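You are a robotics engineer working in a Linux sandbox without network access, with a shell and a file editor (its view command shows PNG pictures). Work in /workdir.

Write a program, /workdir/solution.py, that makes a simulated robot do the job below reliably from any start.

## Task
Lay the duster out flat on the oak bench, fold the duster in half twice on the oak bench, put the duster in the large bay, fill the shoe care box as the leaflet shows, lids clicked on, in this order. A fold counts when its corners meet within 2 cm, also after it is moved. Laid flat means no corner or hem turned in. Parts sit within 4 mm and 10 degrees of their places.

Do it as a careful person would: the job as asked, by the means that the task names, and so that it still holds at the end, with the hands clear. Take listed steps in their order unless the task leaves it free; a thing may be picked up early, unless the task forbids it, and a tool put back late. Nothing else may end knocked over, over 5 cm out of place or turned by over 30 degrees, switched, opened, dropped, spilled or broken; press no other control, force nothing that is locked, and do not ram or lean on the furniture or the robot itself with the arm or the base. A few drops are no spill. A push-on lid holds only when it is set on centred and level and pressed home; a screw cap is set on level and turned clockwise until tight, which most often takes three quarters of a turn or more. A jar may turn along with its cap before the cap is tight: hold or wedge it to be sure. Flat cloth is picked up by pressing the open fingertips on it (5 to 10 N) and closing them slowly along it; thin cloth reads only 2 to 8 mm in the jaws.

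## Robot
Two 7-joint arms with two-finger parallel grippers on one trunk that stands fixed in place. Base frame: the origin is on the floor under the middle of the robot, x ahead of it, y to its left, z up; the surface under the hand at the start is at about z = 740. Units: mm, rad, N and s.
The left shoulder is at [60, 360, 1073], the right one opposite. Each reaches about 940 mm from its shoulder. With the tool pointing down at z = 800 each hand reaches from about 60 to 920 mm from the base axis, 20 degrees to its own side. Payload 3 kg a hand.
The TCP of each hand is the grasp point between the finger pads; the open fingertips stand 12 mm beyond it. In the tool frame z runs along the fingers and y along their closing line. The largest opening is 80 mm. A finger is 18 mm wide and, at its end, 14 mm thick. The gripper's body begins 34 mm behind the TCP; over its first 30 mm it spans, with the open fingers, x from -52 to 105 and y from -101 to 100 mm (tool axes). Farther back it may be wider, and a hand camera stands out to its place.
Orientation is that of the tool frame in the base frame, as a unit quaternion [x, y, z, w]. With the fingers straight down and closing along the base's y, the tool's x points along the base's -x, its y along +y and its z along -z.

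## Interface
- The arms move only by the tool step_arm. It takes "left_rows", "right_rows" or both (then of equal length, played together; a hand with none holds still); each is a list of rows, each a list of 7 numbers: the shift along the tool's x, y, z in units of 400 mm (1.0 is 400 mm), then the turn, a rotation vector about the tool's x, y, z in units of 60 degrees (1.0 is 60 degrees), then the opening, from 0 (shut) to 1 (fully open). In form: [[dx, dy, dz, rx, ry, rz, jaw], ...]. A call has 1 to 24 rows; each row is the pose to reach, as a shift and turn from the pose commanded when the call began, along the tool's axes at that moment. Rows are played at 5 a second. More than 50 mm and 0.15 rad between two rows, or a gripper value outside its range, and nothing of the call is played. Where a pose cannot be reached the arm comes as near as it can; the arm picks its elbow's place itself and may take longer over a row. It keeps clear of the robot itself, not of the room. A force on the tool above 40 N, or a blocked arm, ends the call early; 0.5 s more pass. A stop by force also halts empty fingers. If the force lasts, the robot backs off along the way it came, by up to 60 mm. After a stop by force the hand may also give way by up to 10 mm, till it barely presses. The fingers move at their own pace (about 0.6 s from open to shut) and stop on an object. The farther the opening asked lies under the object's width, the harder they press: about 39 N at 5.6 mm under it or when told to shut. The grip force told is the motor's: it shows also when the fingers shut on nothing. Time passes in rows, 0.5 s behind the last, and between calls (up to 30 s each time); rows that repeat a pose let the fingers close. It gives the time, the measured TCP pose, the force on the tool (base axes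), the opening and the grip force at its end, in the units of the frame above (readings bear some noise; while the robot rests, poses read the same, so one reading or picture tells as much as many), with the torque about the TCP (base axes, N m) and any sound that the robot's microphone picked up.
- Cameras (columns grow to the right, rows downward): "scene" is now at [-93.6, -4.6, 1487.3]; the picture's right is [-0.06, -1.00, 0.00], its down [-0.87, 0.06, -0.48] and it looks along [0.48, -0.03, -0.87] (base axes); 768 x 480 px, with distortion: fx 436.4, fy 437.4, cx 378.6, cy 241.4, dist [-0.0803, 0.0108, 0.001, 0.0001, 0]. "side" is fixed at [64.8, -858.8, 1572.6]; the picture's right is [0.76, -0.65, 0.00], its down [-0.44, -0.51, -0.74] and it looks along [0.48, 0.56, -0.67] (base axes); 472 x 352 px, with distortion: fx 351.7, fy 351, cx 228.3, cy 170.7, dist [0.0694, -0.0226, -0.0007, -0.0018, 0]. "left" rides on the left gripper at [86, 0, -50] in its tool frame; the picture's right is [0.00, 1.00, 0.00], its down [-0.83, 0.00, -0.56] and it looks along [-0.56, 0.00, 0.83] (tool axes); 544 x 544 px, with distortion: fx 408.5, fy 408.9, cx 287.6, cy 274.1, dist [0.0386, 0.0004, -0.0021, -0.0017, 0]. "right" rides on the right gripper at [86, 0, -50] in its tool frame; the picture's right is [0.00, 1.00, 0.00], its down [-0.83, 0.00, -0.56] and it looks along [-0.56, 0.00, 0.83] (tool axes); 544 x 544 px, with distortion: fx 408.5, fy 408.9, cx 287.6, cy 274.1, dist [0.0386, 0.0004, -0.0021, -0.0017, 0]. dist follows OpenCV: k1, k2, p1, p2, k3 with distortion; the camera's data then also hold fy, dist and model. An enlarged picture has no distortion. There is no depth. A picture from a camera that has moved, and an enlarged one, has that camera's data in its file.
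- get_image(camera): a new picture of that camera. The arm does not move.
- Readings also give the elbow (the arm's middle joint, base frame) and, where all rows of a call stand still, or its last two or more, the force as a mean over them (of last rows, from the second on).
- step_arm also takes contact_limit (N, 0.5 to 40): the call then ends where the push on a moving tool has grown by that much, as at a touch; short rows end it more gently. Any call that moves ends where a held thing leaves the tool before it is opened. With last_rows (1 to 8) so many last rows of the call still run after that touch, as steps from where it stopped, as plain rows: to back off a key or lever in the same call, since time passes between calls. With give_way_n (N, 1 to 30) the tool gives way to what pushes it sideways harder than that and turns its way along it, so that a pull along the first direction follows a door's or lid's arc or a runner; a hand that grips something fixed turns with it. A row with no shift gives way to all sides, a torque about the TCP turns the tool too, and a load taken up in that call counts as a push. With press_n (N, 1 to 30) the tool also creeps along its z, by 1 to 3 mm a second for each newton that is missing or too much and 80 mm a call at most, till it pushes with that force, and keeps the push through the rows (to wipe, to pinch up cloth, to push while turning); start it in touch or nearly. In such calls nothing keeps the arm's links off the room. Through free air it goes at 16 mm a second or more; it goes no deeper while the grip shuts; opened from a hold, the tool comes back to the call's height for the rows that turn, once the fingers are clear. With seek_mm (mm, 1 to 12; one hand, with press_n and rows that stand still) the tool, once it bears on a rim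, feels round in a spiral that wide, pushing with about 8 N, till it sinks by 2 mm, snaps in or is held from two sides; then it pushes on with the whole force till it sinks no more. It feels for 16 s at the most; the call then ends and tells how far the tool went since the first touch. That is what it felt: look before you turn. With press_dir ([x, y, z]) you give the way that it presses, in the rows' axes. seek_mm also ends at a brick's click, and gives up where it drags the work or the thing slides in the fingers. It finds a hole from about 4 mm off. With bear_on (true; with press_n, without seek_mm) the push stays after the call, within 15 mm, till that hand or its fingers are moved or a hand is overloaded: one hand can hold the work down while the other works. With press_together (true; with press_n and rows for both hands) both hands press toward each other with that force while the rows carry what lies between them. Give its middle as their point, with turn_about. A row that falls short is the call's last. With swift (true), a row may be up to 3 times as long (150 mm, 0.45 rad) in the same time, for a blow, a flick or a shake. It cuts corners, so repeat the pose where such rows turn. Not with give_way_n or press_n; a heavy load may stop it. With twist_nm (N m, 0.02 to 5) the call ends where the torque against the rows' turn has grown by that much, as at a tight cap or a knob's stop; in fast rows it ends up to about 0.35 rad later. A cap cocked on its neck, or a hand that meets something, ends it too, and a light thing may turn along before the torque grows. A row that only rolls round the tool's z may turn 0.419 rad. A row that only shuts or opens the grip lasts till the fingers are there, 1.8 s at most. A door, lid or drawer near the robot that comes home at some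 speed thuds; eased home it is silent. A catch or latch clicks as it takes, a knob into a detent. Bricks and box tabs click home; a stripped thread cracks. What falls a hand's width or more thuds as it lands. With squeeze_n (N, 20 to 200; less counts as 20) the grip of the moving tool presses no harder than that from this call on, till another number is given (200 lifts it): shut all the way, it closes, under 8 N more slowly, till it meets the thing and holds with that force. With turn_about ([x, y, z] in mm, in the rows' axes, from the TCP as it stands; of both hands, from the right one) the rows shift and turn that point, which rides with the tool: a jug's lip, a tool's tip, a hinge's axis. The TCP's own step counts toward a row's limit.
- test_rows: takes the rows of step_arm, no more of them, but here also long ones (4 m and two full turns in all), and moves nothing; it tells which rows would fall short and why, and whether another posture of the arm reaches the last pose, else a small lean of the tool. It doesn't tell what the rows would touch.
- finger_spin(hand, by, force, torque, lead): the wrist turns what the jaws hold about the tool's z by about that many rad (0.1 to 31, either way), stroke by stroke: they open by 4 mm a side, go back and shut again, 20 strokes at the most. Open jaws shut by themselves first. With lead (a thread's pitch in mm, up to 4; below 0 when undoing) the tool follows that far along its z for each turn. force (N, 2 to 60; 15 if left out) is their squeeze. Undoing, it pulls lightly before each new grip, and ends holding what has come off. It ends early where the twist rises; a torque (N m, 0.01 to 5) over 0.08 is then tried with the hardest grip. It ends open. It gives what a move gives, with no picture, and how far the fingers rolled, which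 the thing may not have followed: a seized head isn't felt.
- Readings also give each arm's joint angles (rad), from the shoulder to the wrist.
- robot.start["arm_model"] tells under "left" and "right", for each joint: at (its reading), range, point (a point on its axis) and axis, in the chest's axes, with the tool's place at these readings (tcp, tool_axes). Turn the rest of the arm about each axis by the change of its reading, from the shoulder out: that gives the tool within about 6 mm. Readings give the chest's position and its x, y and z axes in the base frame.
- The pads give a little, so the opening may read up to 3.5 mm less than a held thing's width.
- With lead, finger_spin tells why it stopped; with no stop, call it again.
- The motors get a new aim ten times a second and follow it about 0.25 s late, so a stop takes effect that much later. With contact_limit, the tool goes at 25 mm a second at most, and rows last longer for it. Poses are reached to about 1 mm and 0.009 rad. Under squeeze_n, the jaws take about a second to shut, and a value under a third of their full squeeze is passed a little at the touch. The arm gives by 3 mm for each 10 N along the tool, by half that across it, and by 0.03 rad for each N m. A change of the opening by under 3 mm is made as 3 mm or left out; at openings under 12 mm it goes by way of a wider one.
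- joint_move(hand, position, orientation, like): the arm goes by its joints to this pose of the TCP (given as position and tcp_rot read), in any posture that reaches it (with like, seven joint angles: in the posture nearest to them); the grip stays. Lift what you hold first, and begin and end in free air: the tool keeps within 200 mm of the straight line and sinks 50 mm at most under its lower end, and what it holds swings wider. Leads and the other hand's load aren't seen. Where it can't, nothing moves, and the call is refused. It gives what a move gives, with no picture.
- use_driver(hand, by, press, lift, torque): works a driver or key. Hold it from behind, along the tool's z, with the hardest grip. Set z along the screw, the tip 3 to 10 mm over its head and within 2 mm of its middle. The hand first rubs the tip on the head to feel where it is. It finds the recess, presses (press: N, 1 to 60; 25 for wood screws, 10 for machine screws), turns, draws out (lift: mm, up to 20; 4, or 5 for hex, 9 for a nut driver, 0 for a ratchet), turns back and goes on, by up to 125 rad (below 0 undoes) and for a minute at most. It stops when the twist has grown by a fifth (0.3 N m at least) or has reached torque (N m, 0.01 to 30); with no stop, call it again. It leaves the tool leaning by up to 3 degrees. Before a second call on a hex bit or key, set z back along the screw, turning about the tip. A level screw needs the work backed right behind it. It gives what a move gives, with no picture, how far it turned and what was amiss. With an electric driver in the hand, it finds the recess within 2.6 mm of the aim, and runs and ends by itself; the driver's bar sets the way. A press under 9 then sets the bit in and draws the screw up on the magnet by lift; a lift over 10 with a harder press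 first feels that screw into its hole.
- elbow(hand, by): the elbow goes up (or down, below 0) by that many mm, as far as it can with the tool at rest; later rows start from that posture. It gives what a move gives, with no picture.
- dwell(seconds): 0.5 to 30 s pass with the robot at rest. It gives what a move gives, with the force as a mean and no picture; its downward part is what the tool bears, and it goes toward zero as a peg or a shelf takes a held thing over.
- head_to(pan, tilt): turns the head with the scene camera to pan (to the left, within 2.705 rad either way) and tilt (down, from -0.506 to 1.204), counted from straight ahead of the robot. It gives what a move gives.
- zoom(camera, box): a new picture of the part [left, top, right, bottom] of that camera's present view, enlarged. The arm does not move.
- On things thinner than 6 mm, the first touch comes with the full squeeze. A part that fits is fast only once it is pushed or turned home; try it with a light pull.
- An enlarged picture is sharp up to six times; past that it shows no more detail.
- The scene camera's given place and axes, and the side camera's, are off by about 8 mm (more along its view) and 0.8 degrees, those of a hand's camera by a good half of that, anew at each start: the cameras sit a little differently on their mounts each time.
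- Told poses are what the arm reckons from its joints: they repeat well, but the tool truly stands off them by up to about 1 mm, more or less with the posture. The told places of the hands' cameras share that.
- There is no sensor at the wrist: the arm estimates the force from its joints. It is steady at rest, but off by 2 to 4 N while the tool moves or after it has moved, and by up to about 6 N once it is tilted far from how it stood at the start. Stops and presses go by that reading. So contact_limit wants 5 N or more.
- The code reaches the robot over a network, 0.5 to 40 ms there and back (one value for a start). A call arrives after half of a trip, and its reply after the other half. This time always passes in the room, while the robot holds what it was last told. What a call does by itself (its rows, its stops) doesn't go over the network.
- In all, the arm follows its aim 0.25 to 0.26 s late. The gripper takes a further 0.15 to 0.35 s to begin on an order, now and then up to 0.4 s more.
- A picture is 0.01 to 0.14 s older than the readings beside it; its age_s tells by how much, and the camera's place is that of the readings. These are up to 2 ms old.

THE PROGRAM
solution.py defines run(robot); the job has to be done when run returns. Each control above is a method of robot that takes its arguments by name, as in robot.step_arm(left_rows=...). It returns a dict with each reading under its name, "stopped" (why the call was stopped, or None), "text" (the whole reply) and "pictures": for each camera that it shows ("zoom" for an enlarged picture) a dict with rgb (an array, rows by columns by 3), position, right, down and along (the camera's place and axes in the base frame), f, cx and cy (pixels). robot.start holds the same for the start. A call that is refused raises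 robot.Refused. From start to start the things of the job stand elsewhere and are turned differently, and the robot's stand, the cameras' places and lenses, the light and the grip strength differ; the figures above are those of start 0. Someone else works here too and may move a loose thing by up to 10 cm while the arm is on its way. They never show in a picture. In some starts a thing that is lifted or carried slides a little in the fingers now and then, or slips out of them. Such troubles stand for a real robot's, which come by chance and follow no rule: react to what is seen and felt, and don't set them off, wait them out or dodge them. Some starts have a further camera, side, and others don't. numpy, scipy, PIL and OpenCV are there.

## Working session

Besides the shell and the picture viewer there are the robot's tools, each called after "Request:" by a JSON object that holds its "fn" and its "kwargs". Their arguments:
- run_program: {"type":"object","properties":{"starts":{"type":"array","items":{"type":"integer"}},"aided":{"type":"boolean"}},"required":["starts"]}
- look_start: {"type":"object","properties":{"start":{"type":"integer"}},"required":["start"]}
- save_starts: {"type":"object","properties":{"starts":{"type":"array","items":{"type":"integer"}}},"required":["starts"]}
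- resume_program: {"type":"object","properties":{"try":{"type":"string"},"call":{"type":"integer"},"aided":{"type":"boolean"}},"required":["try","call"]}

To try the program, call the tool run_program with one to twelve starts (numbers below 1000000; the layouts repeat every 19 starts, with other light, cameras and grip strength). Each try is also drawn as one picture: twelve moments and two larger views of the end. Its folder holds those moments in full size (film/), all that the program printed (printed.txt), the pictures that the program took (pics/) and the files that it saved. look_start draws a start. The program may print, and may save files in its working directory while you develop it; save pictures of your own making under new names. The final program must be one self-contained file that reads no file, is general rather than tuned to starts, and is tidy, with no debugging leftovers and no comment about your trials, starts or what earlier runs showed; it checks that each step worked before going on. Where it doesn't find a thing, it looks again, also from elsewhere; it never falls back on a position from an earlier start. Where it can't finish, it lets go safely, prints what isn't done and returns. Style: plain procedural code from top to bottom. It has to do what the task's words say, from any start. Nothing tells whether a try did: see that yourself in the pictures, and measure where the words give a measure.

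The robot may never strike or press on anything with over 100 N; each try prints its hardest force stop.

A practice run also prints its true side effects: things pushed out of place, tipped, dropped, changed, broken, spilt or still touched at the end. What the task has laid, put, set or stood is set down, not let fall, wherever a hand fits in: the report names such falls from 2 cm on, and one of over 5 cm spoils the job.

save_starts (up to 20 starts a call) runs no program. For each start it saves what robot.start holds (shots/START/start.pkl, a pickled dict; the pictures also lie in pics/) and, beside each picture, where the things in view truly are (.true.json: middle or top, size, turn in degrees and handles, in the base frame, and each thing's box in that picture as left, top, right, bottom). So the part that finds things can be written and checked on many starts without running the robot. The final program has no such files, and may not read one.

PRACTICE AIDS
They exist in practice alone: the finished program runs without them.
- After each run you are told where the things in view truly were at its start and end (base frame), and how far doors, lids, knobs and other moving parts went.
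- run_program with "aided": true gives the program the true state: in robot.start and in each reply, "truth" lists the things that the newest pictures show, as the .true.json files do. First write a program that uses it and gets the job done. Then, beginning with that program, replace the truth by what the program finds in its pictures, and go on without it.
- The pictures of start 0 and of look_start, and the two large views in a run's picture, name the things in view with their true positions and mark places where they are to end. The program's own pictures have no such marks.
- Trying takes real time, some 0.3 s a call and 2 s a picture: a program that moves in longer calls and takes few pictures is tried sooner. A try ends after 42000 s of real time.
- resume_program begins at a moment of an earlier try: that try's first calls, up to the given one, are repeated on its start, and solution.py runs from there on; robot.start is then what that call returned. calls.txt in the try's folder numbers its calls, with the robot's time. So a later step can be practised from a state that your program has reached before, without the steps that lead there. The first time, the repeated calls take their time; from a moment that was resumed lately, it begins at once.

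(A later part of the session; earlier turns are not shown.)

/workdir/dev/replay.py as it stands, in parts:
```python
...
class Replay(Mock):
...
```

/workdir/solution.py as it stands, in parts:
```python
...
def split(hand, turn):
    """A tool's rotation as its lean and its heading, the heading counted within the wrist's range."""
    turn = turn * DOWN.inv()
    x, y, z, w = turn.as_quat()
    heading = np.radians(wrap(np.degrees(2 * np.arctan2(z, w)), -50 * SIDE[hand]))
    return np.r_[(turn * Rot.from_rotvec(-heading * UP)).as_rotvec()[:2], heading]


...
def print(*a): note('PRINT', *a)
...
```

```bash
cd /workdir; cat dev/mock.py; cat > dev/stub.py <<'E'
"""kinematic mock with the duster's perception stubbed out: catches python errors and row-limit violations"""
exec(open('/workdir/dev/replay.py').read().split("os.makedirs('/tmp/mockrun'")[0])
from types import SimpleNamespace
os.makedirs('/tmp/mockrun', exist_ok=True); os.chdir('/tmp/mockrun')
for start in sys.argv[2:]:
    os.environ['MOCK'] = start; m = Replay(sys.argv[1]); g = {}; exec(open('/workdir/solution.py').read(), g)
    def folded_as(length, width, z, yaw=0.0):
        c = g['placed'](np.array([[-1, -1, 0], [1, -1, 0], [1, 1, 0], [-1, 1, 0]]) * [length / 2, width / 2, 0], [*g['now'].duster[:2], 742, yaw])
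        s = SimpleNamespace(corners=c, middle=c.mean(0), stray=3, sides=np.array([length, width] * 2), yaw=yaw); g['note_sheet'](s); return s
    g['folded_as'] = folded_as; g['corner_seen'] = lambda hand, p, *a: np.array(p); g['hem'] = lambda rim, p, way, *a: (p, g['unit'](way))
    real = g['outline']; g['outline'] = lambda *a: real(*a) if len(a) < 4 or a[3] != 8 else np.zeros((5, 3))
    g['run'](m); print(start, 'ok', round(m.st['time'], 1))
    print(''.join(l[:200].rstrip('\n') + '\n' for l in open('log.txt').readlines()[-int(os.environ.get('N', 12)):]))
E
N=22 python3 dev/stub.py 049_start133 152 155
```

```text
"""kinematic mock: catches python errors and row-limit violations only"""
import sys, os, pickle, json, runpy, numpy as np, copy
from scipy.spatial.transform import Rotation as Rot
class Refused(Exception): pass
class Mock:
    Refused = Refused
    def __init__(s, k):
        s.start = pickle.load(open(f'/workdir/shots/{k}/start.pkl','rb'))
        s.truth = json.load(open(f'/workdir/shots/{k}/pics/000_scene.true.json'))['things']
        s.start['truth'] = s.truth
        s.st = {k:v for k,v in s.start.items() if k not in('pictures','arm_model')}
    def rep(s, pics={}):
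        d = copy.deepcopy(s.st); d['pictures']=pics; d['text']=''
        for h in ('left','right'): d[h+'_mean force']=[0,0,0]
        return d
    def step_arm(s, left_rows=None, right_rows=None, **kw):
        if left_rows and right_rows: assert len(left_rows)==len(right_rows)
        for h,rows in (('left',left_rows),('right',right_rows)):
            if not rows: continue
            assert 1<=len(rows)<=24; json.dumps(rows); json.dumps(kw)
            a=np.array([[0]*7]+rows); k=3 if kw.get('swift') else 1
            assert (np.linalg.norm(np.diff(a[:,:3],axis=0),axis=1)*400<=50*k).all(), 'row too long'
            R=Rot.from_rotvec(a[:,3:6]*np.pi/3)
            assert ((R[:-1].inv()*R[1:]).magnitude()<=0.15*k).all(), 'turn too big'
            assert (a[:,6]>=0).all() and (a[:,6]<=1).all()
            R0=Rot.from_quat(s.st[h+'_tcp_rot'])
            s.st[h+'_position']=list(np.array(s.st[h+'_position'])+R0.apply(a[-1,:3]*400))
            s.st[h+'_tcp_rot']=list((R0*R[-1]).as_quat()); s.st[h+'_opening']=max(2.5,a[-1,6]*80); s.st[h+'_gripper_force']=40*(a[-1,6]==0)
        s.st['time']+=len(left_rows or right_rows)*.2+.5
        return s.rep()
    def test_rows(s, **kw): return {'text':'every row is in reach','stopped':None}
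    def flat(s):
        if s.st['time']>20:
            for t in s.truth:
                if t['name']=='duster': t['own_corners']=t['corners']=[[600,150,741],[310,150,741],[310,-140,741],[600,-140,741]]
    def get_image(s, camera): s.flat(); return {'stopped':None,'text':'','truth':s.truth,'pictures':{camera:s.start['pictures'][camera]}}
    def zoom(s, camera, box): json.dumps(box); s.flat(); return {'stopped':None,'text':'','truth':s.truth,'pictures':{'zoom':s.start['pictures'][camera]}}
    def head_to(s, pan, tilt): json.dumps([pan,tilt]); return s.rep()
    def dwell(s, seconds): return s.rep()
    def joint_move(s, **kw): json.dumps(kw); return s.rep()
    def elbow(s, hand, by): return s.rep()
os.makedirs('/tmp/mockrun',exist_ok=True); os.chdir('/tmp/mockrun')
for k in sys.argv[1:]:
    os.environ["MOCK"]=k; m=Mock(int(k)%19); runpy.run_path('/workdir/solution.py')['run'](m); print(k,'ok',round(m.st['time'],1))
152 ok 136.7
59|64 guess left [0.00,0.00,0.00]
59|64 guess right [0.00,0.00,0.00]
62|71 OPEN 0.27 [[504,-127,757],[449,-74,741],[364,-21,741],[402,-136,746]] [[144,292,144,292],3,0]
67|83 OPEN 0.27 [[504,-127,757],[449,-74,741],[364,-21,741],[402,-136,746]] [[292,144,292,144],3,0]
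68|86 width 144.0
71|92 pinched [[right,[540.4,-45.0,759.0],2.5],[left,[540.4,60.0,759.0],2.5]]
73|93 pinched2 []
74|93  []
75|97 hang 2.5 2.5
76|102 guess [0.00,0.00,0.00]
78|104 landed2 [T[-73,-25,1],3[-18,-78,17]]
83|109 pressed [-7.0,20.0,20.0] [2.5,2.5]
85|113 OPEN 0.27 [[504,-127,757],[449,-74,741],[364,-21,741],[402,-136,746]] [[146,148,146,148],3,0]
86|113 tray 576.2 316.1 244.2 302.7 85.9
87|113 bench [576.2,316.1,752.0] [682.0,-73.0,740.0] [0.13,0.07,0.00,0.09] 0.75
87|113 slant 0 [510.7,-186.4,748.0]
92|125 OPEN 0.27 [[504,-127,757],[449,-74,741],[364,-21,741],[402,-136,746]] [[146,148,146,148],3,84]
94|126 spine [0.00,0.00,0.00] 0.00
97|129 pinched [[right,[504.3,-251.1,760.0],2.5]]
101|137 OPEN 0.27 [[504,-127,757],[449,-74,741],[364,-21,741],[402,-136,746]] [[146,148,146,148],3,84]
101|137 in bay [[74.0,-73.0],[74.0,73.0],[-74.0,73.0],[-74.0,-73.0]]
101|137 END real 10.2

155 ok 136.9
59|64 guess left [0.00,0.00,0.00]
59|64 guess right [0.00,0.00,0.00]
62|71 OPEN 0.27 [[504,-127,757],[449,-74,741],[364,-21,741],[402,-136,746]] [[144,292,144,292],3,0]
67|84 OPEN 0.27 [[504,-127,757],[449,-74,741],[364,-21,741],[402,-136,746]] [[292,144,292,144],3,0]
68|87 width 144.0
71|92 pinched [[right,[540.4,-34.0,759.0],2.5],[left,[540.4,57.0,759.0],2.5]]
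73|93 pinched2 []
74|93  []
75|97 hang 2.5 2.5
76|102 guess [0.00,0.00,0.00]
78|104 landed2 []
83|109 pressed [-7.0,-18.0,20.0] [2.5,2.5]
85|113 OPEN 0.27 [[504,-127,757],[449,-74,741],[364,-21,741],[402,-136,746]] [[146,148,146,148],3,0]
86|113 tray 576.2 316.1 244.2 302.7 85.9
87|113 bench [576.2,316.1,752.0] [682.0,-73.0,740.0] [0.13,0.07,0.00,0.09] 0.75
87|113 slant 0 [510.7,-186.4,748.0]
92|125 OPEN 0.27 [[504,-127,757],[449,-74,741],[364,-21,741],[402,-136,746]] [[146,148,146,148],3,84]
94|127 spine [0.00,0.00,0.00] 0.00
97|129 pinched [[right,[504.3,-251.1,760.0],2.5]]
101|137 OPEN 0.27 [[504,-127,757],[449,-74,741],[364,-21,741],[402,-136,746]] [[146,148,146,148],3,84]
101|137 in bay [[74.0,-73.0],[74.0,73.0],[-74.0,73.0],[-74.0,-73.0]]
101|137 END real 8.1
```

Request:
{"fn": "run_program", "kwargs": {"starts": [152,153,154,155,156,157,158,159,161,163,164,167], "aided": true}}

```text
start 152: the program ran to its end; ended at 182 s after 117 calls; force stops 0; side effects: none; picture: runs/050_start152/film.png
truly, at the start (base frame, mm): duster middle [439.0, -38.0, 758.0], its own corners [[504.0, -127.0, 757.0], [449.0, -74.0, 741.0], [364.0, -21.0, 741.0], [402.0, -136.0, 746.0]], 27% lying open; oak bench top [645.0, -62.0, 740.0], turned -90.0 degrees; large bay top [488.0, -406.0, 748.0], turned -96.0 degrees; shoe care box middle [550.0, -412.0, 758.0], turned -96.0 degrees; polish tin middle [471.0, 247.0, 755.0], turned -94.0 degrees; polish tin middle [482.0, 397.0, 755.0], turned -94.0 degrees; polish tin middle [476.0, 322.0, 755.0], turned -94.0 degrees; polish dauber middle [692.0, 326.0, 790.0], turned -94.0 degrees; polish dauber middle [697.0, 386.0, 790.0], turned -94.0 degrees; shining brush middle [631.0, 270.0, 763.0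], turned -94.0 degrees; polish lid middle [561.0, 316.0, 750.0], turned -94.0 degrees; polish lid middle [555.0, 241.0, 750.0], turned -94.0 degrees; polish lid middle [567.0, 390.0, 750.0], turned -94.0 degrees; shoe care leaflet middle [775.0, -62.0, 873.0], turned -90.0 degrees; polish tray middle [576.0, 315.0, 756.0], turned -94.0 degrees
truly, at the end (base frame, mm): duster middle [491.0, -408.0, 752.0], its own corners [[571.0, -346.0, 757.0], [567.0, -347.0, 765.0], [565.0, -348.0, 751.0], [563.0, -346.0, 754.0]], 26% lying open; oak bench top [645.0, -62.0, 740.0], turned -90.0 degrees; large bay top [488.0, -406.0, 748.0], turned -96.0 degrees; shoe care box middle [550.0, -412.0, 758.0], turned -96.0 degrees; polish tin middle [471.0, 247.0, 755.0], turned -94.0 degrees; polish tin middle [482.0, 397.0, 755.0], turned -94.0 degrees; polish tin middle [476.0, 322.0, 755.0], turned -94.0 degrees; polish dauber middle [692.0, 326.0, 790.0], turned -94.0 degrees; polish dauber middle [697.0, 386.0, 790.0], turned -94.0 degrees; shining brush middle [631.0, 270.0, 763.0], turned -94.0 degrees; polish lid middle [561.0, 316.0, 750.0], turned -94.0 degrees; polish lid middle [555.0, 241.0, 750.0], turned -94.0 degrees; polish lid middle [567.0, 390.0, 750.0], turned -94.0 degrees; polish tray middle [576.0, 315.0, 756.0], turned -94.0 degrees; yellow t-shirt middle [742.0, 549.0, 772.0], its own corners (two of the hem, then the upper outer ends) [[821.0, 553.0, 741.0], [749.0, 545.0, 741.0], [693.0, 648.0, 741.0], [796.0, 472.0, 741.0]], the middle of its top edge [658.0, 572.0, 745.0], 20% lying open

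start 153: the program ran to its end; ended at 115 s after 78 calls; force stops 0; side effects: none; picture: runs/050_start153/film.png
truly, at the start (base frame, mm): duster middle [539.0, -138.0, 758.0], its own corners [[604.0, -227.0, 757.0], [549.0, -174.0, 741.0], [464.0, -121.0, 741.0], [502.0, -236.0, 746.0]], 27% lying open; oak bench top [745.0, -162.0, 740.0], turned -90.0 degrees; large bay top [546.0, -499.0, 748.0], turned -82.0 degrees; shoe care box middle [608.0, -490.0, 758.0], turned -82.0 degrees; polish tin middle [563.0, 116.0, 755.0], turned -91.0 degrees; polish tin middle [564.0, 266.0, 755.0], turned -91.0 degrees; polish tin middle [564.0, 191.0, 755.0], turned -91.0 degrees; polish dauber middle [779.0, 209.0, 790.0], turned -91.0 degrees; polish dauber middle [779.0, 269.0, 790.0], turned -91.0 degrees; shining brush middle [721.0, 149.0, 763.0], turned -91.0 degrees; polish lid middle [649.0, 190.0, 750.0], turned -91.0 degrees; polish lid middle [648.0, 115.0, 750.0], turned -91.0 degrees; polish lid middle [649.0, 265.0, 750.0], turned -91.0 degrees; polish tray middle [664.0, 190.0, 756.0], turned -91.0 degrees
truly, at the end (base frame, mm): duster middle [547.0, -95.0, 742.0], its own corners [[466.0, 45.0, 741.0], [468.0, 37.0, 757.0], [707.0, -121.0, 741.0], [700.0, -118.0, 741.0]], 52% lying open; oak bench top [745.0, -162.0, 740.0], turned -90.0 degrees; large bay top [546.0, -499.0, 748.0], turned -82.0 degrees; shoe care box middle [608.0, -490.0, 758.0], turned -82.0 degrees; polish tin middle [563.0, 116.0, 755.0], turned -91.0 degrees; polish tin middle [564.0, 266.0, 755.0], turned -91.0 degrees; polish tin middle [564.0, 191.0, 755.0], turned -91.0 degrees; polish dauber middle [779.0, 209.0, 790.0], turned -91.0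 degrees; polish dauber middle [779.0, 269.0, 790.0], turned -91.0 degrees; shining brush middle [721.0, 149.0, 763.0], turned -91.0 degrees; polish lid middle [649.0, 190.0, 750.0], turned -91.0 degrees; polish lid middle [648.0, 115.0, 750.0], turned -91.0 degrees; polish lid middle [649.0, 265.0, 750.0], turned -91.0 degrees; shoe care leaflet middle [884.0, -172.0, 873.0], turned -92.0 degrees; polish tray middle [664.0, 190.0, 756.0], turned -91.0 degrees

start 154: the program ran to its end; ended at 181 s after 113 calls; force stops 1, the hardest at 40 N; side effects: sc cloth is still touched; picture: runs/050_start154/film.png
truly, at the start (base frame, mm): duster middle [539.0, 62.0, 758.0], its own corners [[604.0, -27.0, 757.0], [549.0, 26.0, 741.0], [464.0, 79.0, 741.0], [502.0, -36.0, 746.0]], 27% lying open; oak bench top [745.0, 38.0, 740.0], turned -90.0 degrees; large bay top [617.0, -260.0, 748.0], turned -98.0 degrees; shoe care box middle [679.0, -268.0, 758.0], turned -98.0 degrees; polish tin middle [560.0, 293.0, 755.0], turned -90.0 degrees; polish tin middle [560.0, 443.0, 755.0], turned -90.0 degrees; polish tin middle [560.0, 368.0, 755.0], turned -90.0 degrees; polish dauber middle [775.0, 388.0, 790.0], turned -90.0 degrees; polish dauber middle [775.0, 448.0, 790.0], turned -90.0 degrees; shining brush middle [718.0, 328.0, 763.0], turned -90.0 degrees; polish lid middle [645.0, 368.0, 750.0], turned -90.0 degrees; polish lid middle [645.0, 293.0, 750.0], turned -90.0 degrees; polish lid middle [645.0, 443.0, 750.0], turned -90.0 degrees; polish tray middle [660.0, 368.0, 756.0], turned -90.0 degrees; shoe care leaflet middle [875.0, 38.0, 873.0], turned -90.0 degrees
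truly, at the end (base frame, mm): duster middle [625.0, -264.0, 765.0], its own corners [[695.0, -199.0, 759.0], [685.0, -197.0, 772.0], [693.0, -208.0, 766.0], [672.0, -192.0, 753.0]], 23% lying open; oak bench top [745.0, 38.0, 740.0], turned -90.0 degrees; large bay top [517.0, -258.0, 748.0], turned -98.0 degrees; shoe care box middle [579.0, -267.0, 758.0], turned -98.0 degrees; polish tin middle [560.0, 293.0, 755.0], turned -90.0 degrees; polish tin middle [560.0, 443.0, 755.0], turned -90.0 degrees; polish tin middle [560.0, 368.0, 755.0], turned -90.0 degrees; polish dauber middle [775.0, 388.0, 790.0], turned -90.0 degrees; polish dauber middle [775.0, 448.0, 790.0], turned -90.0 degrees; shining brush middle [718.0, 328.0, 763.0], turned -90.0 degrees; polish lid middle [645.0, 368.0, 750.0], turned -90.0 degrees; polish lid middle [645.0, 293.0, 750.0], turned -90.0 degrees; polish lid middle [645.0, 443.0, 750.0], turned -90.0 degrees; polish tray middle [660.0, 368.0, 756.0], turned -90.0 degrees; shoe care leaflet middle [875.0, 38.0, 873.0], turned -90.0 degrees

start 155: the program ran to its end; ended at 111 s after 78 calls; force stops 0; side effects: none; picture: runs/050_start155/film.png
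truly, at the start (base frame, mm): duster middle [539.0, -38.0, 758.0], its own corners [[604.0, -127.0, 757.0], [549.0, -74.0, 741.0], [464.0, -21.0, 741.0], [502.0, -136.0, 746.0]], 27% lying open; oak bench top [745.0, -62.0, 740.0], turned -90.0 degrees; large bay top [568.0, -354.0, 748.0], turned -105.0 degrees; shoe care box middle [629.0, -370.0, 758.0], turned -105.0 degrees; polish tin middle [574.0, 218.0, 755.0], turned -91.0 degrees; polish tin middle [576.0, 368.0, 755.0], turned -91.0 degrees; polish tin middle [575.0, 293.0, 755.0], turned -91.0 degrees; polish dauber middle [790.0, 310.0, 790.0], turned -91.0 degrees; polish dauber middle [791.0, 370.0, 790.0], turned -91.0 degrees; shining brush middle [733.0, 251.0, 763.0], turned -91.0 degrees; polish lid middle [660.0, 292.0, 750.0], turned -91.0 degrees; polish lid middle [659.0, 217.0, 750.0], turned -91.0 degrees; polish lid middle [661.0, 367.0, 750.0], turned -91.0 degrees; polish tray middle [675.0, 292.0, 756.0], turned -91.0 degrees
truly, at the end (base frame, mm): duster middle [530.0, -6.0, 743.0], its own corners [[396.0, 72.0, 741.0], [395.0, 72.0, 756.0], [678.0, 58.0, 741.0], [679.0, 43.0, 741.0]], 50% lying open; oak bench top [745.0, -62.0, 740.0], turned -90.0 degrees; large bay top [568.0, -354.0, 748.0], turned -105.0 degrees; shoe care box middle [629.0, -370.0, 758.0], turned -105.0 degrees; polish tin middle [574.0, 218.0, 755.0], turned -91.0 degrees; polish tin middle [576.0, 368.0, 755.0], turned -91.0 degrees; polish tin middle [575.0, 293.0, 755.0], turned -91.0 degrees; polish dauber middle [790.0, 310.0, 790.0], turned -91.0 degrees; polish dauber middle [791.0, 370.0, 790.0], turned -91.0 degrees; shining brush middle [733.0, 251.0, 763.0], turned -91.0 degrees; polish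 lid middle [660.0, 292.0, 750.0], turned -91.0 degrees; polish lid middle [659.0, 217.0, 750.0], turned -91.0 degrees; polish lid middle [661.0, 367.0, 750.0], turned -91.0 degrees; shoe care leaflet middle [875.0, -62.0, 873.0], turned -90.0 degrees; polish tray middle [675.0, 292.0, 756.0], turned -91.0 degrees

start 156: the program ran to its end; ended at 183 s after 118 calls; force stops 0; side effects: none; picture: runs/050_start156/film.png
truly, at the start (base frame, mm): duster middle [489.0, 12.0, 758.0], its own corners [[554.0, -77.0, 757.0], [499.0, -24.0, 741.0], [414.0, 29.0, 741.0], [452.0, -86.0, 746.0]], 27% lying open; oak bench top [695.0, -12.0, 740.0], turned -90.0 degrees; large bay top [536.0, -343.0, 748.0], turned -97.0 degrees; shoe care box middle [598.0, -350.0, 758.0], turned -97.0 degrees; polish tin middle [510.0, 244.0, 755.0], turned -90.0 degrees; polish tin middle [510.0, 394.0, 755.0], turned -90.0 degrees; polish tin middle [510.0, 319.0, 755.0], turned -90.0 degrees; polish dauber middle [725.0, 338.0, 790.0], turned -90.0 degrees; polish dauber middle [725.0, 398.0, 790.0], turned -90.0 degrees; shining brush middle [668.0, 278.0, 763.0], turned -90.0 degrees; polish lid middle [595.0, 318.0, 750.0], turned -90.0 degrees; polish lid middle [595.0, 243.0, 750.0], turned -90.0 degrees; polish lid middle [595.0, 393.0, 750.0], turned -90.0 degrees; polish tray middle [610.0, 318.0, 756.0], turned -90.0 degrees; shoe care leaflet middle [825.0, -12.0, 873.0], turned -90.0 degrees
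truly, at the end (base frame, mm): duster middle [540.0, -345.0, 752.0], its own corners [[619.0, -285.0, 752.0], [618.0, -284.0, 761.0], [619.0, -287.0, 751.0], [611.0, -281.0, 750.0]], 26% lying open; oak bench top [695.0, -12.0, 740.0], turned -90.0 degrees; large bay top [536.0, -343.0, 748.0], turned -97.0 degrees; shoe care box middle [598.0, -350.0, 758.0], turned -97.0 degrees; polish tin middle [510.0, 244.0, 755.0], turned -90.0 degrees; polish tin middle [510.0, 394.0, 755.0], turned -90.0 degrees; polish tin middle [510.0, 319.0, 755.0], turned -90.0 degrees; polish dauber middle [725.0, 338.0, 790.0], turned -90.0 degrees; polish dauber middle [725.0, 398.0, 790.0], turned -90.0 degrees; shining brush middle [668.0, 278.0, 763.0], turned -90.0 degrees; polish lid middle [595.0, 318.0, 750.0], turned -90.0 degrees; polish lid middle [595.0, 243.0, 750.0], turned -90.0 degrees; polish lid middle [595.0, 393.0, 750.0], turned -90.0 degrees; polish tray middle [610.0, 318.0, 756.0], turned -90.0 degrees

start 157: the program ran to its end; ended at 181 s after 117 calls; force stops 0; side effects: none; picture: runs/050_start157/film.png
truly, at the start (base frame, mm): duster middle [489.0, 62.0, 758.0], its own corners [[554.0, -27.0, 757.0], [499.0, 26.0, 741.0], [414.0, 79.0, 741.0], [452.0, -36.0, 746.0]], 27% lying open; oak bench top [695.0, 38.0, 740.0], turned -90.0 degrees; large bay top [540.0, -303.0, 748.0], turned -97.0 degrees; shoe care box middle [602.0, -311.0, 758.0], turned -97.0 degrees; polish tin middle [507.0, 316.0, 755.0], turned -95.0 degrees; polish tin middle [520.0, 466.0, 755.0], turned -95.0 degrees; polish tin middle [513.0, 391.0, 755.0], turned -95.0 degrees; polish dauber middle [729.0, 392.0, 790.0], turned -95.0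 degrees; polish dauber middle [734.0, 452.0, 790.0], turned -95.0 degrees; shining brush middle [667.0, 338.0, 763.0], turned -95.0 degrees; polish lid middle [598.0, 384.0, 750.0], turned -95.0 degrees; polish lid middle [591.0, 309.0, 750.0], turned -95.0 degrees; polish lid middle [605.0, 458.0, 750.0], turned -95.0 degrees; polish tray middle [613.0, 382.0, 756.0], turned -95.0 degrees; shoe care leaflet middle [825.0, 38.0, 873.0], turned -90.0 degrees
truly, at the end (base frame, mm): duster middle [546.0, -308.0, 755.0], its own corners [[469.0, -227.0, 749.0], [529.0, -225.0, 755.0], [601.0, -328.0, 775.0], [479.0, -230.0, 760.0]], 27% lying open; oak bench top [695.0, 38.0, 740.0], turned -90.0 degrees; large bay top [540.0, -303.0, 748.0], turned -97.0 degrees; shoe care box middle [602.0, -311.0, 758.0], turned -97.0 degrees; polish tin middle [507.0, 316.0, 755.0], turned -95.0 degrees; polish tin middle [520.0, 466.0, 755.0], turned -95.0 degrees; polish tin middle [513.0, 391.0, 755.0], turned -95.0 degrees; polish dauber middle [729.0, 392.0, 790.0], turned -95.0 degrees; polish dauber middle [734.0, 452.0, 790.0], turned -95.0 degrees; shining brush middle [667.0, 338.0, 763.0], turned -95.0 degrees; polish lid middle [598.0, 384.0, 750.0], turned -95.0 degrees; polish lid middle [591.0, 309.0, 750.0], turned -95.0 degrees; polish lid middle [605.0, 458.0, 750.0], turned -95.0 degrees; polish tray middle [613.0, 382.0, 756.0], turned -95.0 degrees

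start 158: the program ran to its end; ended at 180 s after 115 calls; force stops 0; side effects: none; picture: runs/050_start158/film.png
truly, at the start (base frame, mm): duster middle [439.0, 12.0, 758.0], its own corners [[504.0, -77.0, 757.0], [449.0, -24.0, 741.0], [364.0, 29.0, 741.0], [402.0, -86.0, 746.0]], 27% lying open; oak bench top [645.0, -12.0, 740.0], turned -90.0 degrees; large bay top [481.0, -314.0, 748.0], turned -121.0 degrees; shoe care box middle [535.0, -346.0, 758.0], turned -121.0 degrees; polish tin middle [474.0, 269.0, 755.0], turned -90.0 degrees; polish tin middle [473.0, 419.0, 755.0], turned -90.0 degrees; polish tin middle [473.0, 344.0, 755.0], turned -90.0 degrees; polish dauber middle [688.0, 366.0, 790.0], turned -90.0 degrees; polish dauber middle [688.0, 426.0, 790.0], turned -90.0 degrees; shining brush middle [632.0, 305.0, 763.0], turned -90.0 degrees; polish lid middle [558.0, 344.0, 750.0], turned -90.0 degrees; polish lid middle [559.0, 269.0, 750.0], turned -90.0 degrees; polish lid middle [558.0, 419.0, 750.0], turned -90.0 degrees; polish tray middle [573.0, 345.0, 756.0], turned -90.0 degrees; shoe care leaflet middle [775.0, -12.0, 873.0], turned -90.0 degrees
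truly, at the end (base frame, mm): duster middle [561.0, -127.0, 745.0], its own corners [[651.0, -87.0, 746.0], [652.0, -82.0, 754.0], [647.0, -100.0, 745.0], [645.0, -86.0, 743.0]], 26% lying open; oak bench top [645.0, -12.0, 740.0], turned -90.0 degrees; large bay top [481.0, -314.0, 748.0], turned -121.0 degrees; shoe care box middle [535.0, -346.0, 758.0], turned -121.0 degrees; polish tin middle [474.0, 269.0, 755.0], turned -90.0 degrees; polish tin middle [473.0, 419.0, 755.0], turned -90.0 degrees; polish tin middle [473.0, 344.0, 755.0], turned -90.0 degrees; polish dauber middle [688.0, 366.0, 790.0], turned -90.0 degrees; polish dauber middle [688.0, 426.0, 790.0], turned -90.0 degrees; shining brush middle [632.0, 305.0, 763.0], turned -90.0 degrees; polish lid middle [558.0, 344.0, 750.0], turned -90.0 degrees; polish lid middle [559.0, 269.0, 750.0], turned -90.0 degrees; polish lid middle [558.0, 419.0, 750.0], turned -90.0 degrees; shoe care leaflet middle [775.0, -12.0, 873.0], turned -90.0 degrees; polish tray middle [573.0, 345.0, 756.0], turned -90.0 degrees; yellow t-shirt middle [742.0, 599.0, 772.0], its own corners (two of the hem, then the upper outer ends) [[821.0, 603.0, 741.0], [749.0, 595.0, 741.0], [693.0, 698.0, 741.0], [796.0, 522.0, 741.0]], the middle of its top edge [658.0, 622.0, 745.0], 20% lying open

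start 159: the program ran to its end; ended at 152 s after 99 calls; force stops 0; side effects: none; picture: runs/050_start159/film.png
truly, at the start (base frame, mm): duster middle [439.0, -38.0, 758.0], its own corners [[504.0, -127.0, 757.0], [449.0, -74.0, 741.0], [364.0, -21.0, 741.0], [402.0, -136.0, 746.0]], 27% lying open; oak bench top [645.0, -62.0, 740.0], turned -90.0 degrees; large bay top [466.0, -317.0, 748.0], turned -117.0 degrees; shoe care box middle [522.0, -345.0, 758.0], turned -117.0 degrees; polish tin middle [493.0, 231.0, 755.0], turned -91.0 degrees; polish tin middle [494.0, 381.0, 755.0], turned -91.0 degrees; polish tin middle [493.0, 306.0, 755.0], turned -91.0 degrees; polish dauber middle [709.0, 324.0, 790.0], turned -91.0 degrees; polish dauber middle [709.0, 384.0, 790.0], turned -91.0 degrees; shining brush middle [651.0, 264.0, 763.0], turned -91.0 degrees; polish lid middle [578.0, 305.0, 750.0], turned -91.0 degrees; polish lid middle [578.0, 230.0, 750.0], turned -91.0 degrees; polish lid middle [579.0, 380.0, 750.0], turned -91.0 degrees; polish tray middle [593.0, 305.0, 756.0], turned -91.0 degrees; shoe care leaflet middle [781.0, -58.0, 873.0], turned -90.0 degrees
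truly, at the end (base frame, mm): duster middle [471.0, -21.0, 749.0], its own corners [[558.0, 20.0, 760.0], [533.0, 60.0, 741.0], [543.0, 53.0, 741.0], [474.0, 17.0, 742.0]], 26% lying open; oak bench top [645.0, -62.0, 740.0], turned -90.0 degrees; large bay top [466.0, -317.0, 748.0], turned -117.0 degrees; shoe care box middle [522.0, -345.0, 758.0], turned -117.0 degrees; polish tin middle [493.0, 231.0, 755.0], turned -91.0 degrees; polish tin middle [494.0, 381.0, 755.0], turned -91.0 degrees; polish tin middle [493.0, 306.0, 755.0], turned -91.0 degrees; polish dauber middle [709.0, 324.0, 790.0], turned -91.0 degrees; polish dauber middle [709.0, 384.0, 790.0], turned -91.0 degrees; shining brush middle [651.0, 264.0, 763.0], turned -91.0 degrees; polish lid middle [578.0, 305.0, 750.0], turned -91.0 degrees; polish lid middle [578.0, 230.0, 750.0], turned -91.0 degrees; polish lid middle [579.0, 380.0, 750.0], turned -91.0 degrees; polish tray middle [593.0, 305.0, 756.0], turned -91.0 degrees; yellow t-shirt middle [742.0, 549.0, 772.0], its own corners (two of the hem, then the upper outer ends) [[821.0, 553.0, 741.0], [749.0, 545.0, 741.0], [693.0, 648.0, 741.0], [796.0, 472.0, 741.0]], the middle of its top edge [658.0, 572.0, 745.0], 20% lying open

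start 161: the program ran to its end; ended at 155 s after 99 calls; force stops 0; side effects: none; picture: runs/050_start161/film.png
truly, at the start (base frame, mm): duster middle [489.0, 62.0, 758.0], its own corners [[554.0, -27.0, 757.0], [499.0, 26.0, 741.0], [414.0, 79.0, 741.0], [452.0, -36.0, 746.0]], 27% lying open; oak bench top [695.0, 38.0, 740.0], turned -90.0 degrees; large bay top [555.0, -264.0, 748.0], turned -121.0 degrees; shoe care box middle [609.0, -296.0, 758.0], turned -121.0 degrees; polish tin middle [538.0, 334.0, 755.0], turned -93.0 degrees; polish tin middle [546.0, 484.0, 755.0], turned -93.0 degrees; polish tin middle [542.0, 409.0, 755.0], turned -93.0 degrees; polish dauber middle [758.0, 418.0, 790.0], turned -93.0 degrees; polish dauber middle [761.0, 478.0, 790.0], turned -93.0 degrees; shining brush middle [698.0, 361.0, 763.0], turned -93.0 degrees; polish lid middle [627.0, 405.0, 750.0], turned -93.0 degrees; polish lid middle [623.0, 330.0, 750.0], turned -93.0 degrees; polish lid middle [631.0, 480.0, 750.0], turned -93.0 degrees; polish tray middle [642.0, 404.0, 756.0], turned -93.0 degrees; shoe care leaflet middle [835.0, 43.0, 873.0], turned -90.0 degrees
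truly, at the end (base frame, mm): duster middle [511.0, 53.0, 748.0], its own corners [[491.0, -26.0, 742.0], [586.0, -51.0, 746.0], [575.0, -54.0, 746.0], [592.0, 129.0, 741.0]], 32% lying open; oak bench top [695.0, 38.0, 740.0], turned -90.0 degrees; large bay top [555.0, -264.0, 748.0], turned -121.0 degrees; shoe care box middle [609.0, -296.0, 758.0], turned -121.0 degrees; polish tin middle [538.0, 334.0, 755.0], turned -93.0 degrees; polish tin middle [546.0, 484.0, 755.0], turned -93.0 degrees; polish tin middle [542.0, 409.0, 755.0], turned -93.0 degrees; polish dauber middle [758.0, 418.0, 790.0], turned -93.0 degrees; polish dauber middle [761.0, 478.0, 790.0], turned -93.0 degrees; shining brush middle [698.0, 361.0, 763.0], turned -93.0 degrees; polish lid middle [627.0, 405.0, 750.0], turned -93.0 degrees; polish lid middle [623.0, 330.0, 750.0], turned -93.0 degrees; polish lid middle [631.0, 480.0, 750.0], turned -93.0 degrees; polish tray middle [642.0, 404.0, 756.0], turned -93.0 degrees

start 163: the program ran to its end; ended at 208 s after 131 calls; force stops 0; side effects: none; picture: runs/050_start163/film.png
truly, at the start (base frame, mm): duster middle [439.0, -88.0, 758.0], its own corners [[504.0, -177.0, 757.0], [449.0, -124.0, 741.0], [364.0, -71.0, 741.0], [402.0, -186.0, 746.0]], 27% lying open; oak bench top [645.0, -112.0, 740.0], turned -90.0 degrees; large bay top [478.0, -354.0, 748.0], turned -117.0 degrees; shoe care box middle [534.0, -382.0, 758.0], turned -117.0 degrees; polish tin middle [478.0, 170.0, 755.0], turned -87.0 degrees; polish tin middle [470.0, 319.0, 755.0], turned -87.0 degrees; polish tin middle [474.0, 245.0, 755.0], turned -87.0 degrees; polish dauber middle [688.0, 276.0, 790.0], turned -87.0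 degrees; polish dauber middle [685.0, 336.0, 790.0], turned -87.0 degrees; shining brush middle [634.0, 213.0, 763.0], turned -87.0 degrees; polish lid middle [559.0, 249.0, 750.0], turned -87.0 degrees; polish lid middle [563.0, 174.0, 750.0], turned -87.0 degrees; polish lid middle [555.0, 324.0, 750.0], turned -87.0 degrees; polish tray middle [574.0, 250.0, 756.0], turned -87.0 degrees; shoe care leaflet middle [775.0, -112.0, 873.0], turned -90.0 degrees; yellow t-shirt middle [742.0, 499.0, 772.0], its own corners (two of the hem, then the upper outer ends) [[821.0, 503.0, 741.0], [749.0, 495.0, 741.0], [693.0, 598.0, 741.0], [797.0, 422.0, 741.0]], the middle of its top edge [658.0, 522.0, 745.0], 20% lying open
truly, at the end (base frame, mm): duster middle [478.0, -354.0, 752.0], its own corners [[438.0, -275.0, 751.0], [438.0, -277.0, 749.0], [447.0, -250.0, 752.0], [452.0, -250.0, 751.0]], 28% lying open; oak bench top [645.0, -112.0, 740.0], turned -90.0 degrees; large bay top [478.0, -354.0, 748.0], turned -117.0 degrees; shoe care box middle [534.0, -382.0, 758.0], turned -117.0 degrees; polish tin middle [478.0, 170.0, 755.0], turned -87.0 degrees; polish tin middle [470.0, 319.0, 755.0], turned -87.0 degrees; polish tin middle [474.0, 245.0, 755.0], turned -87.0 degrees; polish dauber middle [688.0, 276.0, 790.0], turned -87.0 degrees; polish dauber middle [685.0, 336.0, 790.0], turned -87.0 degrees; shining brush middle [634.0, 213.0, 763.0], turned -87.0 degrees; polish lid middle [559.0, 249.0, 750.0], turned -87.0 degrees; polish lid middle [563.0, 174.0, 750.0], turned -87.0 degrees; polish lid middle [555.0, 324.0, 750.0], turned -87.0 degrees; polish tray middle [574.0, 250.0, 756.0], turned -87.0 degrees; yellow t-shirt middle [742.0, 499.0, 772.0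], its own corners (two of the hem, then the upper outer ends) [[821.0, 503.0, 741.0], [749.0, 495.0, 741.0], [693.0, 598.0, 741.0], [797.0, 422.0, 741.0]], the middle of its top edge [658.0, 522.0, 745.0], 20% lying open; shoe care leaflet middle [775.0, -112.0, 873.0], turned -90.0 degrees

start 164: the program ran to its end; ended at 112 s after 75 calls; force stops 0; side effects: none; picture: runs/050_start164/film.png
truly, at the start (base frame, mm): duster middle [439.0, -138.0, 758.0], its own corners [[504.0, -227.0, 757.0], [449.0, -174.0, 741.0], [364.0, -121.0, 741.0], [402.0, -236.0, 746.0]], 27% lying open; oak bench top [645.0, -162.0, 740.0], turned -90.0 degrees; large bay top [458.0, -450.0, 748.0], turned -115.0 degrees; shoe care box middle [515.0, -475.0, 758.0], turned -115.0 degrees; polish tin middle [458.0, 122.0, 755.0], turned -94.0 degrees; polish tin middle [469.0, 272.0, 755.0], turned -94.0 degrees; polish tin middle [464.0, 197.0, 755.0], turned -94.0 degrees; polish dauber middle [680.0, 201.0, 790.0], turned -94.0 degrees; polish dauber middle [684.0, 261.0, 790.0], turned -94.0 degrees; shining brush middle [618.0, 145.0, 763.0], turned -94.0 degrees; polish lid middle [549.0, 190.0, 750.0], turned -94.0 degrees; polish lid middle [543.0, 116.0, 750.0], turned -94.0 degrees; polish lid middle [554.0, 265.0, 750.0], turned -94.0 degrees; polish tray middle [563.0, 189.0, 756.0], turned -94.0 degrees; shoe care leaflet middle [788.0, -174.0, 873.0], turned -92.0 degrees; yellow t-shirt middle [742.0, 449.0, 772.0], its own corners (two of the hem, then the upper outer ends) [[821.0, 453.0, 741.0], [749.0, 445.0, 741.0], [693.0, 548.0, 741.0], [797.0, 372.0, 741.0]], the middle of its top edge [658.0, 472.0, 745.0], 20% lying open
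truly, at the end (base frame, mm): duster middle [465.0, -99.0, 745.0], its own corners [[604.0, 19.0, 741.0], [435.0, -26.0, 741.0], [288.0, -203.0, 746.0], [574.0, -255.0, 741.0]], 81% lying open; oak bench top [645.0, -162.0, 740.0], turned -90.0 degrees; large bay top [458.0, -450.0, 748.0], turned -115.0 degrees; shoe care box middle [515.0, -475.0, 758.0], turned -115.0 degrees; polish tin middle [458.0, 122.0, 755.0], turned -94.0 degrees; polish tin middle [469.0, 272.0, 755.0], turned -94.0 degrees; polish tin middle [464.0, 197.0, 755.0], turned -94.0 degrees; polish dauber middle [680.0, 201.0, 790.0], turned -94.0 degrees; polish dauber middle [684.0, 261.0, 790.0], turned -94.0 degrees; shining brush middle [618.0, 145.0, 763.0], turned -94.0 degrees; polish lid middle [549.0, 190.0, 750.0], turned -94.0 degrees; polish lid middle [543.0, 116.0, 750.0], turned -94.0 degrees; polish lid middle [554.0, 265.0, 750.0], turned -94.0 degrees; yellow t-shirt middle [742.0, 449.0, 772.0], its own corners (two of the hem, then the upper outer ends) [[821.0, 453.0, 741.0], [749.0, 445.0, 741.0], [693.0, 548.0, 741.0], [797.0, 372.0, 741.0]], the middle of its top edge [658.0, 472.0, 745.0], 20% lying open; polish tray middle [563.0, 189.0, 756.0], turned -94.0 degrees; shoe care leaflet middle [788.0, -174.0, 873.0], turned -92.0 degrees

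start 167: the program ran to its end; ended at 148 s after 97 calls; force stops 0; side effects: none; picture: runs/050_start167/film.png
truly, at the start (base frame, mm): duster middle [589.0, 12.0, 758.0], its own corners [[654.0, -77.0, 757.0], [599.0, -23.0, 741.0], [514.0, 29.0, 741.0], [552.0, -86.0, 746.0]], 27% lying open; oak bench top [795.0, -12.0, 740.0], turned -90.0 degrees; large bay top [605.0, -251.0, 748.0], turned -112.0 degrees; shoe care box middle [664.0, -274.0, 758.0], turned -112.0 degrees; polish tin middle [608.0, 295.0, 755.0], turned -98.0 degrees; polish tin middle [629.0, 443.0, 755.0], turned -98.0 degrees; polish tin middle [619.0, 369.0, 755.0], turned -98.0 degrees; polish dauber middle [835.0, 359.0, 790.0], turned -98.0 degrees; polish dauber middle [843.0, 418.0, 790.0], turned -98.0 degrees; shining brush middle [770.0, 307.0, 763.0], turned -98.0 degrees; polish lid middle [703.0, 357.0, 750.0], turned -98.0 degrees; polish lid middle [692.0, 283.0, 750.0], turned -98.0 degrees; polish lid middle [713.0, 431.0, 750.0], turned -98.0 degrees; polish tray middle [718.0, 355.0, 756.0], turned -98.0 degrees; shoe care leaflet middle [936.0, -15.0, 873.0], turned -90.0 degrees
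truly, at the end (base frame, mm): duster middle [598.0, 18.0, 748.0], its own corners [[705.0, 22.0, 741.0], [652.0, 102.0, 741.0], [662.0, 97.0, 741.0], [616.0, 35.0, 755.0]], 30% lying open; oak bench top [795.0, -12.0, 740.0], turned -90.0 degrees; large bay top [605.0, -251.0, 748.0], turned -112.0 degrees; shoe care box middle [664.0, -274.0, 758.0], turned -112.0 degrees; polish tin middle [608.0, 295.0, 755.0], turned -98.0 degrees; polish tin middle [629.0, 443.0, 755.0], turned -98.0 degrees; polish tin middle [619.0, 369.0, 755.0], turned -98.0 degrees; polish dauber middle [835.0, 359.0, 790.0], turned -98.0 degrees; polish dauber middle [843.0, 418.0, 790.0], turned -98.0 degrees; shining brush middle [770.0, 307.0, 763.0], turned -98.0 degrees; polish lid middle [703.0, 357.0, 750.0], turned -98.0 degrees; polish lid middle [692.0, 283.0, 750.0], turned -98.0 degrees; polish lid middle [713.0, 431.0, 750.0], turned -98.0 degrees; polish tray middle [718.0, 355.0, 756.0], turned -98.0 degrees
```

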